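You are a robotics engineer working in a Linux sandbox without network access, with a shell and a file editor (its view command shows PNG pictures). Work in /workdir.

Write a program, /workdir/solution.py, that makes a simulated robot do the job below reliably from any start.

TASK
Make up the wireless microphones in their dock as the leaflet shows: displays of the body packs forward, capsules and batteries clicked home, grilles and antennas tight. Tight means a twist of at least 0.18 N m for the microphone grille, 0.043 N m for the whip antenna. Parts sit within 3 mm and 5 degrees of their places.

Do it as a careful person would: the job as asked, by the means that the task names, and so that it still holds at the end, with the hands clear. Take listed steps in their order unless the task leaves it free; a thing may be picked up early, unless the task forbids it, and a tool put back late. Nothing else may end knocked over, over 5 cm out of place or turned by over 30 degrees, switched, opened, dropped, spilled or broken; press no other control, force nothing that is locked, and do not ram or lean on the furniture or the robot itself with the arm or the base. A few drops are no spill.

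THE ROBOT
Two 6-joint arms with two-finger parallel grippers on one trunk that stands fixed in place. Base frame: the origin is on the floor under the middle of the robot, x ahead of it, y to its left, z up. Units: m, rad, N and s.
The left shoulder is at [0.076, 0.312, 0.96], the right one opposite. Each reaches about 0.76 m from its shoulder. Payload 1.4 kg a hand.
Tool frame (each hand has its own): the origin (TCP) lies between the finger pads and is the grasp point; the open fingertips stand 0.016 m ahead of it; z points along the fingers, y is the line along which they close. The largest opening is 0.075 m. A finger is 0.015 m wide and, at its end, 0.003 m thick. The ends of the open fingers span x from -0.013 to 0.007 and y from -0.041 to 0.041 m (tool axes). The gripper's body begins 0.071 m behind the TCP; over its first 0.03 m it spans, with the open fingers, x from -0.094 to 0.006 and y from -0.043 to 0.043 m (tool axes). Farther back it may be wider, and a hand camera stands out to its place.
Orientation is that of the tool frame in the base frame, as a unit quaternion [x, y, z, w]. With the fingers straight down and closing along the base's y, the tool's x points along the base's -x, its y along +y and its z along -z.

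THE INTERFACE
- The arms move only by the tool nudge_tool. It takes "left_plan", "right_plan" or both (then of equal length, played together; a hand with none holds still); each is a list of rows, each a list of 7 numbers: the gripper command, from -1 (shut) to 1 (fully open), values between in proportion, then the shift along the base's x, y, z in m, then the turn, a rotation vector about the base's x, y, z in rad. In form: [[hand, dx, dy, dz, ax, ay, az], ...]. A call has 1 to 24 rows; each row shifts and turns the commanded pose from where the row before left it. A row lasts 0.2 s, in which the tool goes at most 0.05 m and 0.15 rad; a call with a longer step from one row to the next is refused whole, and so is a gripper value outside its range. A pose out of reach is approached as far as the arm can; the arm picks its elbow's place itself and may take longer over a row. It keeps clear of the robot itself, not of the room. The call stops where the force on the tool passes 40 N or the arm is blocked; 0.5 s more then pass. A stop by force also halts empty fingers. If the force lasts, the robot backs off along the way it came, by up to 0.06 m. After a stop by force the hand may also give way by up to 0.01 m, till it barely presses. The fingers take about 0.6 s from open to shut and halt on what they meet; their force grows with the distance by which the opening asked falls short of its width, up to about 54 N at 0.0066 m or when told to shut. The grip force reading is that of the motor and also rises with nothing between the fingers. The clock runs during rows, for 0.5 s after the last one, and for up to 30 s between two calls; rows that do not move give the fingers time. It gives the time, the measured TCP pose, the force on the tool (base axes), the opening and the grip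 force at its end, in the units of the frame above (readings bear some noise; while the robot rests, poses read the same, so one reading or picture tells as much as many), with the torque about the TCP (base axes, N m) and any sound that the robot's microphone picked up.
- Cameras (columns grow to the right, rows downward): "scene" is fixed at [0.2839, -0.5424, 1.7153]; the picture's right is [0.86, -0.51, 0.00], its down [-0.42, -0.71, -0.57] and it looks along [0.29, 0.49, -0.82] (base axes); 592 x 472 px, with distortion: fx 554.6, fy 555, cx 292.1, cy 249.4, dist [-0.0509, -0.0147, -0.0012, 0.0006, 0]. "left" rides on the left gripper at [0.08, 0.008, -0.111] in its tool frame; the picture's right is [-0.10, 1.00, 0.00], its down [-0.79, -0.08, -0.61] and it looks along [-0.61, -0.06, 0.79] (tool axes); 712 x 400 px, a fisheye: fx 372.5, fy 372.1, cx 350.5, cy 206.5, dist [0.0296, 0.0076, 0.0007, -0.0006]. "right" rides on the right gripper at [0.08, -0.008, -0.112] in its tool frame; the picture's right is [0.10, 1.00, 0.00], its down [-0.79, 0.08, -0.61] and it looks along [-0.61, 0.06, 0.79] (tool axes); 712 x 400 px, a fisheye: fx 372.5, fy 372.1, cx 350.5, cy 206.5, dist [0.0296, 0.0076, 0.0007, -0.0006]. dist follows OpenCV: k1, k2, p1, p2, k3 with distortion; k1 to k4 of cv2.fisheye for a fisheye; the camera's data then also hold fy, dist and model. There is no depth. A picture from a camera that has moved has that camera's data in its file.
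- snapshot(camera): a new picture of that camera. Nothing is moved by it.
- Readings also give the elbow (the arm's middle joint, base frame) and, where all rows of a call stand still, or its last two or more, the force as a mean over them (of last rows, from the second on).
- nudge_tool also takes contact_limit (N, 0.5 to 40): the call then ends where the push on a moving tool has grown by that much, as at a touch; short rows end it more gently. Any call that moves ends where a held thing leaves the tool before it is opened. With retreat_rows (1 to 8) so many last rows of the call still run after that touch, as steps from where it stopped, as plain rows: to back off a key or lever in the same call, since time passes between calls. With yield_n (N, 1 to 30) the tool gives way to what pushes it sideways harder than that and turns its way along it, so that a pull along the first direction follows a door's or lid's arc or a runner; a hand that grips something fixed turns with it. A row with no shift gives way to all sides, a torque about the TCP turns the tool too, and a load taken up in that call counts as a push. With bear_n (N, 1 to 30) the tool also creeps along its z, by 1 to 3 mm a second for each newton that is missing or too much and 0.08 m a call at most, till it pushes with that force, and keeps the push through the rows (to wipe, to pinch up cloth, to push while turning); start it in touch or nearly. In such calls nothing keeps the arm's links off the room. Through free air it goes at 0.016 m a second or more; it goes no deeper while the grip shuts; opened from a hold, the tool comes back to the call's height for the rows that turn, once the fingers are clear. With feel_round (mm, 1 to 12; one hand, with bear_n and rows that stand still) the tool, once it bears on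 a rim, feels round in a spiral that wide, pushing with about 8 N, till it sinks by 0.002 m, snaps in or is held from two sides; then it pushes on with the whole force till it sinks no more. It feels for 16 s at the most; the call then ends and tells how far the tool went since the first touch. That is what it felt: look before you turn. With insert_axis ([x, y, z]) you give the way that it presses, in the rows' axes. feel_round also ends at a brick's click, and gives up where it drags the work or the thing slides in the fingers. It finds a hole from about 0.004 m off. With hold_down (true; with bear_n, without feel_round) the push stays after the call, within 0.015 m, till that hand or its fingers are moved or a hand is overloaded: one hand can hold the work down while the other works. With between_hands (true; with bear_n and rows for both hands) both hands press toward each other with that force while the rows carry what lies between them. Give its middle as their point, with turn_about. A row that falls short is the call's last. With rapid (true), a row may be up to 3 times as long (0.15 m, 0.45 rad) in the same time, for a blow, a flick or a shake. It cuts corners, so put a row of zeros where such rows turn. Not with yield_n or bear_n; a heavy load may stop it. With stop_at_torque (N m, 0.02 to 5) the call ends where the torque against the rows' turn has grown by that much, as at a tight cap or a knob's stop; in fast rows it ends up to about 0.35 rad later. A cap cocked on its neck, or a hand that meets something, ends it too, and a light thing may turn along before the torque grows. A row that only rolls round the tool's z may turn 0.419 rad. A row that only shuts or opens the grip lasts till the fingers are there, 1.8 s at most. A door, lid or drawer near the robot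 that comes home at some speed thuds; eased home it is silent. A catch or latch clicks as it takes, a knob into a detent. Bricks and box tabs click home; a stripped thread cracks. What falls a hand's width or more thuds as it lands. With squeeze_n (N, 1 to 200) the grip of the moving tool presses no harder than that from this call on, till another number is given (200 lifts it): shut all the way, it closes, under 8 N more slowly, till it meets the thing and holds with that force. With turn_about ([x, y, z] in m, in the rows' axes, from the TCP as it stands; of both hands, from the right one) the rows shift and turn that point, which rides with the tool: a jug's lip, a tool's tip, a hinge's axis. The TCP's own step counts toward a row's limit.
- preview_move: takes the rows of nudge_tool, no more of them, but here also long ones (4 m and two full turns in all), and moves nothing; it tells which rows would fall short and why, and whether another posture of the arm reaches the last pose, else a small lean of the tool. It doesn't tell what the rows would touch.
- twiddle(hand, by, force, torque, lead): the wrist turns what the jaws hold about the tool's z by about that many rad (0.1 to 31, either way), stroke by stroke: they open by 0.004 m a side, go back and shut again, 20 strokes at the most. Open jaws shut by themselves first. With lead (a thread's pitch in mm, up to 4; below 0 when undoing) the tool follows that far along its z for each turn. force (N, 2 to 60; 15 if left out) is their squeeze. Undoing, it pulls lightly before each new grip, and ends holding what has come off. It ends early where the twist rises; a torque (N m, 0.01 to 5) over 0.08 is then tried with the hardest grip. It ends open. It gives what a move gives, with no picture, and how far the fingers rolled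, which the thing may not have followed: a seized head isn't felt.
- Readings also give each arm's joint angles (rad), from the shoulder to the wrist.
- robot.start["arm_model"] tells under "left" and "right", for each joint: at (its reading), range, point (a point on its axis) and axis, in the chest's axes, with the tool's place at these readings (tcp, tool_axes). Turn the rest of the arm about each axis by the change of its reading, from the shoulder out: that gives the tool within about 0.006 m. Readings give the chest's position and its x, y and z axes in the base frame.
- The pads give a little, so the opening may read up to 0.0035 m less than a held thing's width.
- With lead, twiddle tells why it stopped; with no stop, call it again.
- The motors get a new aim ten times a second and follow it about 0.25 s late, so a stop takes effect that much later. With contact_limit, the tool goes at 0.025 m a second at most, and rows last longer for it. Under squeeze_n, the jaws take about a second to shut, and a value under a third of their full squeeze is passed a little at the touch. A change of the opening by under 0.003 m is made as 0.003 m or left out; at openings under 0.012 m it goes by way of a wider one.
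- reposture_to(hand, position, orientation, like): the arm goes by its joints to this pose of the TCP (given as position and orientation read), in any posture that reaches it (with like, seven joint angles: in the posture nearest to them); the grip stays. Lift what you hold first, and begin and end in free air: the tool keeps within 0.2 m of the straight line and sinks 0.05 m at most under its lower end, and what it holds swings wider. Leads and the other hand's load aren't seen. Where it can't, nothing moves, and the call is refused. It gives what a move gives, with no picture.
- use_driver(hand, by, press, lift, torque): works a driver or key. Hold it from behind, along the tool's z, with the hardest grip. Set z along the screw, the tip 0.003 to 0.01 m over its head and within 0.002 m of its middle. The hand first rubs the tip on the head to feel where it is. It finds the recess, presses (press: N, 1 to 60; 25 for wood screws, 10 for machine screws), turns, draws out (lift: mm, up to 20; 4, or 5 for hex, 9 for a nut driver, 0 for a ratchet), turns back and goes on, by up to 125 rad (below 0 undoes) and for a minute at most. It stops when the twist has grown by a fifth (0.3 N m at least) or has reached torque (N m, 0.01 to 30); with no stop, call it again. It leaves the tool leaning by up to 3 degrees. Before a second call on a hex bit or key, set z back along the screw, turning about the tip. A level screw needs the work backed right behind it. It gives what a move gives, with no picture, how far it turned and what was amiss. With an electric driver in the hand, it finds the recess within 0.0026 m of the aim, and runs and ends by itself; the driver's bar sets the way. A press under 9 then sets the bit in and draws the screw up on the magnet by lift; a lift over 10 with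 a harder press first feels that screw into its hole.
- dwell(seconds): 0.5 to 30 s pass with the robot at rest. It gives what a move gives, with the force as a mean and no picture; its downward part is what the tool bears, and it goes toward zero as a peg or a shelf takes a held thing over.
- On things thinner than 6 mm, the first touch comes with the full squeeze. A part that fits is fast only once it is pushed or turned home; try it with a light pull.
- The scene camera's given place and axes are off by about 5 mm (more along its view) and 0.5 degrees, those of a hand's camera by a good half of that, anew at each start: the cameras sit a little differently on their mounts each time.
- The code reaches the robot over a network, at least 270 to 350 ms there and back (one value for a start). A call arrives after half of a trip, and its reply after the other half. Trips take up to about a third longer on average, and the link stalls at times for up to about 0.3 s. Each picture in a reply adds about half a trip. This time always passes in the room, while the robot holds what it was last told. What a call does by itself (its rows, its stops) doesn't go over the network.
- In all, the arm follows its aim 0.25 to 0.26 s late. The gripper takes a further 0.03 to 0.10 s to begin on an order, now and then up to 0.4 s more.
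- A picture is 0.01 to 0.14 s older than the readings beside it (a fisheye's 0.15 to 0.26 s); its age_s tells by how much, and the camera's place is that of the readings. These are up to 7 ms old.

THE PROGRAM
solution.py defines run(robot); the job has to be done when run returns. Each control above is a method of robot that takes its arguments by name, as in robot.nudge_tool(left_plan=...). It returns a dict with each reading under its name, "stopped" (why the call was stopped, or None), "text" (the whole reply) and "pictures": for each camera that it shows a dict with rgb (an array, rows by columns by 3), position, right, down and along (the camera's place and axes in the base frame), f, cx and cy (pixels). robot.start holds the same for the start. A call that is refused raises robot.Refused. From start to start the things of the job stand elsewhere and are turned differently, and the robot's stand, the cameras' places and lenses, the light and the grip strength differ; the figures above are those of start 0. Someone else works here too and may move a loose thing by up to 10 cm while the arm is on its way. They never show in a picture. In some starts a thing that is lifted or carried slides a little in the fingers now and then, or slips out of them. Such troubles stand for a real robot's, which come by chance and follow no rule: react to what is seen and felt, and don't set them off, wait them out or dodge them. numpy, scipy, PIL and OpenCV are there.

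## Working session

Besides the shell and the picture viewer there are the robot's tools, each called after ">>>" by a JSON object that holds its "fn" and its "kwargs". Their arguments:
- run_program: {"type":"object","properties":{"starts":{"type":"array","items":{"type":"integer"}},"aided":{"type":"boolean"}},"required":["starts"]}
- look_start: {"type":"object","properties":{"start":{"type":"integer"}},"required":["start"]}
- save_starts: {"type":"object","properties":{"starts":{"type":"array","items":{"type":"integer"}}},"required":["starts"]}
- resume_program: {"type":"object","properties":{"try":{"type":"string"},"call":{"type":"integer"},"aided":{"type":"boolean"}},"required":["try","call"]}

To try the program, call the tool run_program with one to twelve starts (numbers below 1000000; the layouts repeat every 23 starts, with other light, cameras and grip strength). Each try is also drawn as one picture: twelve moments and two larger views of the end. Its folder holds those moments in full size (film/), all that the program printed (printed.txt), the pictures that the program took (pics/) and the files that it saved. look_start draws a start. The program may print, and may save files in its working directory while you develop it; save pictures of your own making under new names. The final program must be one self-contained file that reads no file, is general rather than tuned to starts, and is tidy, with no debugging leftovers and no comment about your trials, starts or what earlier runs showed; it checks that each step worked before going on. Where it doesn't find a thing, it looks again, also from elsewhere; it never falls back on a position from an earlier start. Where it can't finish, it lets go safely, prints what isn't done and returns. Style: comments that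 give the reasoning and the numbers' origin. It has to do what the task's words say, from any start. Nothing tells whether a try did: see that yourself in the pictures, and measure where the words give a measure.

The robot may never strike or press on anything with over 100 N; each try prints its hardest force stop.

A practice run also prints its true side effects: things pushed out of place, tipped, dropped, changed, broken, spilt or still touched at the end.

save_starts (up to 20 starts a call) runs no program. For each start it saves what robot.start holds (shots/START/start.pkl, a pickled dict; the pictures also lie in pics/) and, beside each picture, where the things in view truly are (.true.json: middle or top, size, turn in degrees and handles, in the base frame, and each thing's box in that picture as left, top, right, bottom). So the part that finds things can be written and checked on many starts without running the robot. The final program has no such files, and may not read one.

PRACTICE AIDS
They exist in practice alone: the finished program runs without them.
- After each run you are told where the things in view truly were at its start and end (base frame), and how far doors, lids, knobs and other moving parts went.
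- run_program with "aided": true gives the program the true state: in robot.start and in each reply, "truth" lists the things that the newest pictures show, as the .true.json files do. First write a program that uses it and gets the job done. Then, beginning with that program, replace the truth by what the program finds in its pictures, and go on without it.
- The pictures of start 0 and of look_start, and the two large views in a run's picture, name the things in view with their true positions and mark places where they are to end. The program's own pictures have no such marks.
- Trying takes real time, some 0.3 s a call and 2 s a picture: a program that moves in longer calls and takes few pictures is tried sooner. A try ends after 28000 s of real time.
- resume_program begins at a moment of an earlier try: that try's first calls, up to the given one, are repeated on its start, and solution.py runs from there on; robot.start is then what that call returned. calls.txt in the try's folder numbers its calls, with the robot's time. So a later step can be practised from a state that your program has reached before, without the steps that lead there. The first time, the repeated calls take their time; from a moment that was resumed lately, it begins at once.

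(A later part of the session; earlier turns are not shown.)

```bash
cd /workdir && wc -l src/*.py dev/*.py && cat dev/build.sh dev/full.py
```

```text
   157 src/a_geometry.py
   221 src/b_shapes.py
   322 src/c_vision.py
   194 src/c_vision2.py
   283 src/d_arm.py
   329 src/e_sight.py
   165 src/e_world.py
   218 src/f_plan.py
   306 src/g_skills.py
   205 src/h_fitting.py
   235 src/i_job.py
    32 dev/aided.py
    18 dev/an1.py
    13 dev/an10.py
    29 dev/an11.py
    33 dev/an12.py
    19 dev/an13.py
    19 dev/an2.py
    18 dev/an3.py
    38 dev/an4.py
    31 dev/an4b.py
    30 dev/an5.py
    18 dev/an6.py
    15 dev/an7.py
    30 dev/an8.py
    28 dev/an9.py
    12 dev/common.py
    26 dev/crops.py
   104 dev/dbg.py
    11 dev/ed.py
    34 dev/feas.py
    18 dev/feas2.py
    66 dev/fnd.py
     3 dev/full.py
    32 dev/geo.py
    29 dev/kin.py
    15 dev/mont.py
    29 dev/offline.py
     9 dev/ovs.py
    40 dev/parts0.py
    18 dev/plot.py
    14 dev/profile.py
    22 dev/rect.py
    56 dev/shapefit.py
    19 dev/sheet.py
    10 dev/t1.py
     6 dev/t10.py
    12 dev/t11.py
    15 dev/t12.py
     5 dev/t13.py
    11 dev/t14.py
    27 dev/t15.py
     6 dev/t16.py
    20 dev/t17.py
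    34 dev/t18.py
    13 dev/t19.py
    12 dev/t2.py
    19 dev/t20.py
    14 dev/t21.py
    27 dev/t22.py
    15 dev/t23.py
    14 dev/t3.py
    12 dev/t4.py
     9 dev/t5.py
     8 dev/t6.py
    15 dev/t7.py
     8 dev/t8.py
    10 dev/t9.py
   158 dev/track0.py
    13 dev/truth_tab.py
    26 dev/x1.py
    16 dev/x10.py
    24 dev/x11.py
    22 dev/x12.py
    19 dev/x13.py
     4 dev/x14.py
    22 dev/x2.py
    37 dev/x3.py
    42 dev/x4.py
    18 dev/x5.py
    23 dev/x6.py
    19 dev/x7.py
    20 dev/x8.py
    20 dev/x9.py
    19 dev/x_base.py
  4387 total
#!/bin/sh
cd /workdir; cat src/[a-y]_*.py dev/dbg.py "$@" > solution.py; python3 -m py_compile solution.py
def run(robot):
    job = Job(Spy(robot)); job.work()
    builtins.print('t=%.0f calls=%d looks=%d undone=%s' % (job.world.robot.t, job.world.robot.n, LOOKS[0], [s.name for s in job.seats if not s.done]))
```

```bash
cd /workdir && cat src/a_geometry.py src/d_arm.py
```

```text
from collections import namedtuple
from functools import cache, cached_property
from itertools import islice, product

import cv2
import numpy as np
from scipy.spatial import ConvexHull
from scipy.spatial.transform import Rotation

# ----------------------------------------------------------------------------
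# Poses: 4 x 4 matrices, or stacks of them
# ----------------------------------------------------------------------------
MM = 0.001
DEG = np.pi / 180
UP = np.array([0.0, 0.0, 1.0])


def shift(*xyz):
    p = np.asarray(xyz[0], float) if len(xyz) == 1 else np.stack(np.broadcast_arrays(*xyz), -1)
    T = np.zeros(p.shape[:-1] + (4, 4)) + np.eye(4)
    T[..., :3, 3] = p
    return T


def turn(axis, angle):
    angle = np.asarray(angle, float)
    i, j = (axis + 1) % 3, (axis + 2) % 3
    T = np.zeros(angle.shape + (4, 4)) + np.eye(4)
    T[..., i, i] = T[..., j, j] = np.cos(angle)
    T[..., j, i] = np.sin(angle)
    T[..., i, j] = -np.sin(angle)
    return T


def rot_x(angle):
    return turn(0, angle)


def rot_y(angle):
    return turn(1, angle)


def rot_z(angle):
    return turn(2, angle)


def pose(R, p):
    T = shift(p)
    T[..., :3, :3] = R
    return T


def inverse(T):
    R = np.swapaxes(T[..., :3, :3], -1, -2)
    return pose(R, -(R @ T[..., :3, 3:])[..., 0])


def place(T, points):
    return np.asarray(points, float) @ np.swapaxes(T[..., :3, :3], -1, -2) + (
        T[..., None, :3, 3] if T.ndim > 2 else T[:3, 3])


def unit(v):
    v = np.asarray(v, float)
    return v / (np.linalg.norm(v, axis=-1, keepdims=True) + 1e-12)


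def small_move(d):
    """The pose of a shift d[:3] and a rotation vector d[3:]."""
    return pose(Rotation.from_rotvec(d[3:]).as_matrix(), d[:3])


def gap(A, B):
    """Shift and rotation vector, in base axes, that lead from pose B to pose A."""
    return np.r_[A[:3, 3] - B[:3, 3], Rotation.from_matrix(A[:3, :3] @ B[:3, :3].T).as_rotvec()]


def moved(T, d):
    """T after a shift and a turn about its own origin, both in base axes."""
    return pose(Rotation.from_rotvec(d[3:]).as_matrix() @ T[:3, :3], T[:3, 3] + d[:3])


def wrap(angle):
    return (angle + np.pi) % (2 * np.pi) - np.pi


def inside(outline, xy, margin=0.0):
    """Whether points lie that far within the convex hull of an outline's points."""
    sides = ConvexHull(outline).equations
    return (xy @ sides[:, :2].T + sides[:, 2]).max(-1) < -margin


def angle_between(a, b):
    return np.arccos(np.clip(np.sum(unit(a) * unit(b), -1), -1, 1))


# ----------------------------------------------------------------------------
# The arm. The numbers are those of robot.start["arm_model"]: a turntable,
# three parallel joints (shoulder, elbow, pitch), a sideways joint and a roll.
# ----------------------------------------------------------------------------
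BASE = {'left': np.array([0.06, 0.3, 0.96]), 'right': np.array([0.06, -0.3, 0.96])}
SHOULDER_OUT, UPPER_ARM, FOREARM, WRIST_LINK = 0.02, 0.264, 0.2522, 0.0738
ELBOW_BEND = 0.2402
TCP_FROM_WRIST = np.array([0.044, 0.0, 0.1665])
JOINT_LOW = np.array([-2.5, -1.536, ELBOW_BEND, -1.536, -1.536, -2.059])
JOINT_HIGH = np.array([2.5, 2.059, 3.054, 1.536, 1.536, 2.059])
DOWN = np.diag([-1.0, 1.0, -1.0, 1.0])


def joints_for(side, T):
    """Joint angles for tool poses. Out of reach, the elbow reads below its range."""
    R = T[..., :3, :3]
    w = T[..., :3, 3] - R @ TCP_FROM_WRIST - BASE[side]
    heading = np.arctan2(w[..., 1], w[..., 0])
    R = rot_z(-heading)[..., :3, :3] @ R
    sideways = np.arcsin(np.clip(R[..., 1, 2], -1, 1))
    pitch = np.arctan2(R[..., 0, 2], R[..., 2, 2]) % (2 * np.pi)
    roll = np.arctan2(R[..., 1, 0], R[..., 1, 1])
    r = np.hypot(w[..., 0], w[..., 1]) - SHOULDER_OUT - WRIST_LINK * np.sin(pitch)
    z = w[..., 2] - WRIST_LINK * np.cos(pitch)
    cos = (r * r + z * z - UPPER_ARM ** 2 - FOREARM ** 2) / (2 * UPPER_ARM * FOREARM)
    bend = np.arccos(np.clip(cos, -1, 1))
    shoulder = np.arctan2(r, z) - np.arctan2(FOREARM * np.sin(bend), UPPER_ARM + FOREARM * np.cos(bend))
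    elbow = bend + ELBOW_BEND - np.maximum(cos - 1, 0)
    return np.stack([heading, shoulder, elbow, pitch - shoulder - elbow, sideways, roll], -1)


def arm_frames(side, q):
    """Frames at the shoulder, elbow, pitch joint, wrist centre and TCP."""
    q = np.moveaxis(np.asarray(q, float), -1, 0)
    shoulder = shift(BASE[side]) @ rot_z(q[0]) @ shift(SHOULDER_OUT, 0, 0) @ rot_y(q[1])
    elbow = shoulder @ shift(0, 0, UPPER_ARM) @ rot_y(q[2] - ELBOW_BEND)
    pitch = elbow @ shift(0, 0, FOREARM) @ rot_y(q[3] + ELBOW_BEND)
    wrist = pitch @ shift(0, 0, WRIST_LINK) @ rot_x(-q[4])
    return shoulder, elbow, pitch, wrist, wrist @ rot_z(q[5]) @ shift(TCP_FROM_WRIST)


def tool_at(side, q):
    return arm_frames(side, q)[-1]


def jacobian(side, q):
    """Shift and turn of the tool, in base axes, for each joint."""
    shoulder, elbow, pitch, wrist, tool = arm_frames(side, q)
    axes = np.array([UP, shoulder[:3, 1], elbow[:3, 1], pitch[:3, 1], -wrist[:3, 0], wrist[:3, 2]])
    points = np.array([BASE[side]] + [f[:3, 3] for f in (shoulder, elbow, pitch, wrist, wrist)])
    return np.vstack([np.cross(axes, tool[:3, 3] - points).T, axes.T])


def joint_room(q):
    """How far the nearest joint is from the end of its range."""
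    return np.minimum(q - JOINT_LOW, JOINT_HIGH - q).min(-1)


def leaning(heading, tilt):
    """The tool with level jaws, tilted from straight down toward that heading."""
    return rot_z(heading) @ rot_y(-np.asarray(tilt)) @ DOWN


# ----------------------------------------------------------------------------
# An arm: where it truly is, and how to bring it to a true pose
# ----------------------------------------------------------------------------
WIDEST = 0.075
STIFFNESS = np.array([80.0, 80.0, 80.0, 10.0, 10.0, 10.0])  # N m / rad
HAND_MASS_AT = np.array([-0.04, 0.0, -0.11])
PLAY = spread_of(0.5, 0.1)  # what the arm's error model leaves unexplained
# Postures of the left arm; the right one's are their mirror images. At home it is out of the scene
# camera's sight and above the leaflet; from the overviews its camera covers its half of the table.
HOME = np.array([0.8, -0.2, 1.7, 1.3, 0.0, 0.0])
OVERVIEWS = np.array([[-0.6, 0.2, 1.6, 1.2, 0.8, 1.6], [-0.4, -0.2, 1.8, 1.2, 0.2, 1.8],
                      [-0.7, 0.0, 1.55, 1.3, 0.0, 0.0], [0.3, 0.4, 1.1, 1.3, 0.4, 1.8]])
MIRROR = {'left': np.ones(6), 'right': np.array([-1, 1, 1, 1, -1, -1])}


class Trouble(Exception):
    """A step didn't go as planned; look again and start it anew."""


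def levers(side, q, at=HAND_MASS_AT):
    """The torque on each joint per newton that bears down at a point of the tool."""
    shoulder, elbow, pitch, wrist, tool = arm_frames(side, q)
    point = tool[..., :3, :3] @ at + tool[..., :3, 3]
    joints = ((shoulder, 1, 1), (elbow, 1, 1), (pitch, 1, 1), (wrist, 0, -1), (wrist, 2, 1))
    torques = [sign * np.sum(f[..., :3, axis] * np.cross(UP, point - f[..., :3, 3]), -1) for f, axis, sign in joints]
    return np.stack([0 * torques[0]] + torques, -1)


class Lag:
    """How far each joint comes to rest from its command (rad), learnt from every free move.

    Weight that the motors don't allow for pulls it one way; friction, which grows with the load on the
    joint, holds it back either way. The first guesses come from moving each joint to and fro.
    """
    PASSING = np.array([1.0, 2.5, 2.5, 2.5, 1.5, 1.5]) * MM
    SCATTER = np.array([1.0, 2.5, 2.5, 3.0, 2.0, 2.0]) * MM  # joints stick and slip

    def __init__(self, side):
        self.side, self.estimate = side, Estimate()
        add = lambda spread, mean=0: self.estimate.add(np.array(spread) * MM, np.array(mean) * MM)
        self.fixed, self.droop = add([1, 5, 6, 4, 2, 1], [0, -5, 2, -1, 0, 0]), add([0, 15, 20, 40, 40, 40])
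        self.rub = add([1, 2, 2, 2, 1.2, 1.2], [3.5, 6, 4, 4, 4, 4.5])
        self.rub_loaded = add([0, 5, 6, 15, 15, 10], [0, 18, 6, 20, 10, 0])
        self.passing, self.weight = self.estimate.add(self.PASSING), add([0])

    def rates(self, q, lean):
        H, lever = np.zeros((6, len(self.estimate.x))), levers(self.side, q)
        H[:, self.fixed] = H[:, self.passing] = np.eye(6)
        H[:, self.droop], H[:, self.rub], H[:, self.rub_loaded] = np.diag(lever), np.diag(lean), np.diag(lean * abs(lever))
        H[:, self.weight] = (jacobian(self.side, q)[2] / STIFFNESS)[:, None]
        return H

    def at(self, q, lean):
        return self.rates(q, lean) @ self.estimate.x

    def learn(self, q, lean, lag, travelled):
        self.estimate.fade(self.passing, np.exp(-0.1 - travelled / 0.3), self.PASSING)
        self.estimate.observe(self.rates(q, lean), lag, self.SCATTER)

    def carry(self, newtons):
        self.estimate.reset(self.weight, [0.6 * newtons], newtons)


class Arm:
    """Also a frame of the estimate: the tool as it truly lies.

    The readings come from the motors. Against pictures, the true tool follows from them to about half a
    millimetre with a shifted and tilted base, an offset and some backlash in each joint, and a sag
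    that grows with the torque on it. The means and spreads below are those found so; the filter
    learns the rest from each picture.
    """

    shape = None

    def __init__(self, robot, side, estimate):
        self.robot, self.side, self.estimate = robot, side, estimate
        self.base = Frame(estimate, None, shift(BASE[side]) @ rot_y(-0.015), spread_of((10, 6, 5), (0.3, 0.4, 0.4)))
        self.offset = estimate.add(np.array([10, 10, 10, 45, 40, 35]) * MM)
        self.backlash = estimate.add(np.full(6, 0.6 * MM), np.array([-2.1, -0.4, 0, 0, -1.0, -0.8]) * MM)
        self.sag = estimate.add(np.array([0, 8, 15, 25, 30, 5]) * MM, np.array([0, 23, 0, 60, 105, 0]) * MM)
        self.tip = estimate.add(spread_of(1.0, 0.2))
        self.play = estimate.add(PLAY)
        self.lean, self.lag = np.zeros(6), Lag(side)
        self.grip, self.load, self.q, self.partner, self.heard = 1.0, None, None, None, ''
        self.take(robot.start)
        self.home, self.goal, self.command = HOME * MIRROR[side], self.q, self.q
        self.aim, self.aim_unsure = self.read, False
        self.lens = robot.start['pictures'][side]
        self.mount = inverse(self.read) @ camera_pose(self.lens)
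        self.camera = Frame(estimate, self, self.mount, spread_of(2.5, 0.35))

    def take(self, reply):
        """Note the readings of a reply."""
        side = self.side
        angles, mirror = reply[side + '_joint angles'], 1 if side == 'left' else -1
        self.angles = np.array([-mirror * angles[0], angles[1], angles[3], angles[4],
                                mirror * (angles[5] - np.pi / 2), -mirror * angles[6]])
        self.width = reply[side + '_width']
        self.force = np.array(reply[side + '_contact_force'])
        self.torque = np.array(reply[side + '_wrist_torque'])
        self.set_read(pose(Rotation.from_quat(reply[side + '_orientation']).as_matrix(), reply[side + '_position']))

    def set_read(self, read):
        """Joint angles from both kinds of reading: the pose alone fixes a stretched elbow poorly."""
        J = jacobian(self.side, self.angles)
        weight = np.array([1 / 0.1] * 3 + [1 / 0.5] * 3) ** 2
        miss = gap(read, tool_at(self.side, self.angles))
        q = self.angles + np.linalg.solve(J.T @ (J * weight[:, None]) + np.eye(6) / 2.0 ** 2, J.T @ (weight * miss))
        if self.q is not None:
            self.estimate.fade(self.play, np.exp(-np.linalg.norm(q - self.q) / 0.4), PLAY)
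        self.read, self.q = read, q

    def bend(self, q):
        x = self.estimate.x
        return x[self.offset] + x[self.backlash] * self.lean + x[self.sag] * levers(self.side, q)

    def ends(self):
        x = self.estimate.x
        return self.base.T @ shift(-BASE[self.side]), small_move(x[self.tip] + x[self.play])

    def tool(self, q):
        """The true tool pose at these joint readings."""
        return self.frames(q)[-1]

    def joints(self, T):
        """The joint readings at which the tool truly has this pose."""
        base, tip = self.ends()
        q = joints_for(self.side, inverse(base) @ T @ inverse(tip))
        stretched = q[..., 2] < ELBOW_BEND
        q = q - self.bend(q)
        q[..., 2] -= stretched
        return q

    @property
    def T(self):
        return self.tool(self.q)

    def rates(self):
        T = self.T
        J = adjoint(np.eye(3), T[:3, 3]) @ jacobian(self.side, self.q)
        A = self.base.rates()
        A[:, self.offset], A[:, self.backlash], A[:, self.sag] = J, J * self.lean, J * levers(self.side, self.q)
        A[:, self.tip] = A[:, self.play] = adjoint(T[:3, :3], T[:3, 3])
        return A

    def row_to(self, command):
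        """Rows that bring the robot's aim to these joint angles."""
        self.command = np.clip(command, JOINT_LOW + 0.004, JOINT_HIGH - 0.004)
        target = tool_at(self.side, self.command)
        step, self.aim = gap(target, self.aim), target
        parts = int(max(np.linalg.norm(step[:3]) / 0.049, np.linalg.norm(step[3:]) / 0.149)) + 1
        return [[self.grip, *(step / parts)]] * parts

    def jacobian_at(self, point, q=None):
        """How a point that rides with the tool shifts for each joint."""
        q = self.q if q is None else q
        J = jacobian(self.side, q)
        return J[:3] + np.cross(J[3:].T, point - self.tool(q)[:3, 3]).T

    def rows(self, path, speed=1.0, push=None):
        """Rows that lead the joints along a path, each commanded ahead by its friction lag.

        `push` is (force, point) or one such for each waypoint: the joints are commanded so far beyond
        the path that their springs add up to just that force there, without a sideways share.
        """
        if joint_room(np.asarray(path)).min() < -0.02:
            raise Trouble('a pose is out of reach of the %s arm' % self.side)
        rows, at, turned_at = [], self.q, self.q.copy()
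        threshold = np.array([1.0, 2.0, 3.0, 3.0, 2.0, 3.0]) * MM
        pushes = push if isinstance(push, list) else [push] * len(path)
        for q, push in zip(path, pushes):
            step = gap(tool_at(self.side, q), tool_at(self.side, at))
            count = max(np.linalg.norm(step[:3]) / 0.04, np.linalg.norm(step[3:]) / 0.12, np.abs(q - at).max() / 0.12)
            for k in np.linspace(0, 1, int(count / speed) + 2)[1:]:
                now = at + k * (q - at)
                flip = (np.abs(now - turned_at) > threshold) & (np.sign(now - turned_at) != self.lean)
                self.lean = np.where(flip, np.sign(now - turned_at), self.lean)
                turned_at = np.where((now - turned_at) * self.lean > 0, now, turned_at)
                spring = 0 if push is None else push[0] @ self.jacobian_at(push[1], now) / STIFFNESS
                rows += self.row_to(now + self.lag.at(now, self.lean) + spring)
            at = q
        self.goal = at
        return rows

    def lose_aim(self):
        """The robot has changed its aim by itself. Take it to be what would hold the arm where it is."""
        self.goal, self.command = self.q, self.q + self.lag.at(self.q, self.lean)
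        self.aim, self.aim_unsure = tool_at(self.side, self.command), True

    def play_rows(self, rows, **options):
        for first in range(0, len(rows), 24):
            try:
                reply = self.robot.nudge_tool(**{self.side + '_plan': rows[first:first + 24]}, **options)
            except self.robot.Refused as refusal:
                self.lose_aim()
                raise Trouble('the %s arm refused a move: %s' % (self.side, refusal)) from refusal
            self.take(reply)
            self.partner.take(reply)
            self.heard += reply.get('heard') or ''
            if reply['stopped']:
                self.lose_aim()
                raise Trouble('the %s arm was stopped: %s' % (self.side, reply['stopped']))

    def follow(self, path, speed=1.0, push=None, free=True, rest=0):
        """Go along a path of joint readings. After a move in free air, learn from where it ended."""
        start = self.q
        self.play_rows(self.rows(path, speed, push) + [[self.grip] + [0.0] * 6] * rest)
        if not free:
            return
        surprise = self.command - self.q - self.lag.at(self.q, self.lean)
        if self.aim_unsure:
            self.lose_aim()
            self.aim_unsure = False
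        elif np.abs(surprise).max() > 0.06 or np.linalg.norm(jacobian(self.side, self.q)[:3] @ surprise) > 0.016:
            # Friction explains a third of that at most: the arm has met something, or the robot held it back.
            print('   [%d] surprise' % self.robot.n, surprise * 1e3, jacobian(self.side, self.q)[:3] @ surprise * 1e3, 'q', self.q * 100, 'F', self.force)  # DEV
            self.lose_aim()
            raise Trouble('the %s arm did not get where it was sent' % self.side)
        else:
            self.lag.learn(self.q, self.lean, self.command - self.q, np.linalg.norm(self.q - start))

    def allow_for_strain(self):
        """Under a light push, the links bend by a millimetre or two more than the motors read."""
        self.estimate.loosen(self.play, spread_of(1.0, 0.3))

    def trim(self, change):
        """Move only some joints. The others' commands stay, so friction holds them just where they are."""
        lean, self.lean = self.lean, np.where(change != 0, np.sign(change), self.lean)
        slack = self.lag.at(self.q, self.lean) - self.lag.at(self.q, lean)
        half = self.row_to(self.command + slack)
        self.play_rows(half + self.row_to(self.command + change))
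        self.goal = self.q

    def line(self, T, start=None):
        """Joint readings along a straight line of the tool to a true pose."""
        start = self.tool(self.goal) if start is None else start
        step = gap(T, start)
        count = int(max(np.linalg.norm(step[:3]) / 0.012, np.linalg.norm(step[3:]) / 0.06)) + 1
        return self.joints(np.array([moved(start, step * k / count) for k in range(1, count + 1)]))

    def go(self, T, speed=0.4, within=None, point=(0, 0, 0)):
        """Go straight to a true pose; then correct till a point of the tool is `within` that of its place."""
        self.follow(self.line(T), speed)
        for _ in range(4 if within else 0):
            miss = place(T, point) - place(self.T, point)
            if max(np.hypot(*miss[:2]), abs(miss[2])) < within and np.abs(gap(T, self.T)[3:]).max() < DEG:
                break
            self.follow([self.joints(T)])

    def open_to(self, width):
        self.grip = float(np.clip(2 * width / WIDEST - 1, -1, 1))
        self.play_rows([[self.grip] + [0.0] * 6])

    def shut(self, squeeze):
        self.grip = -1.0
        self.play_rows([[self.grip] + [0.0] * 6] * 3, squeeze_n=squeeze)

    def frames(self, q, as_read=False):
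        """Shoulder, elbow, pitch joint, wrist and tool as they truly lie, or as the robot itself takes them to."""
        if as_read:
            return arm_frames(self.side, q)
        base, tip = self.ends()
        *links, tool = (base @ f for f in arm_frames(self.side, q + self.bend(q)))
        return *links, tool @ tip

    def bodies(self, q=None, width=None, as_read=False):
        """The hand's shapes with their poses."""
        T, width = self.frames(self.q if q is None else q, as_read)[-1], self.width if width is None else width
        return [(PALM, T)] + [(shape, T @ shift(0, sign * width / 2, 0)) for shape, sign in zip(FINGERS, (-1, 1))]

    def balls(self, q, as_read=False):
        """Centres and radii of balls that enclose the camera, its strut, the gripper's motor and the links."""
        shoulder, elbow, pitch, wrist, tool = self.frames(q, as_read)
        camera = self.mount[:3, 3]
        on_tool = [camera - 0.006 * self.mount[:3, 2]] + [(x, camera[1], -0.112) for x in (0.02, 0.04, 0.06)]
        on_tool += [(-0.044, 0, z) for z in (-0.11, -0.14)]
        centres = [place(tool, on_tool), place(wrist, [(0, 0, 0)]), place(pitch, [(0, 0, 0), (0, 0, 0.037)]),
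                   place(elbow, [(0, 0, z) for z in np.linspace(0, FOREARM, 7)[:-1]]),
                   place(shoulder, [(0, 0, z) for z in np.linspace(0, UPPER_ARM, 5)[:-1]])]
        radii = [0.02] + [0.012] * 3 + [0.036] * 2 + [0.045] * 3 + [0.06] * 10
        return np.concatenate(centres, -2), np.array(radii)
```

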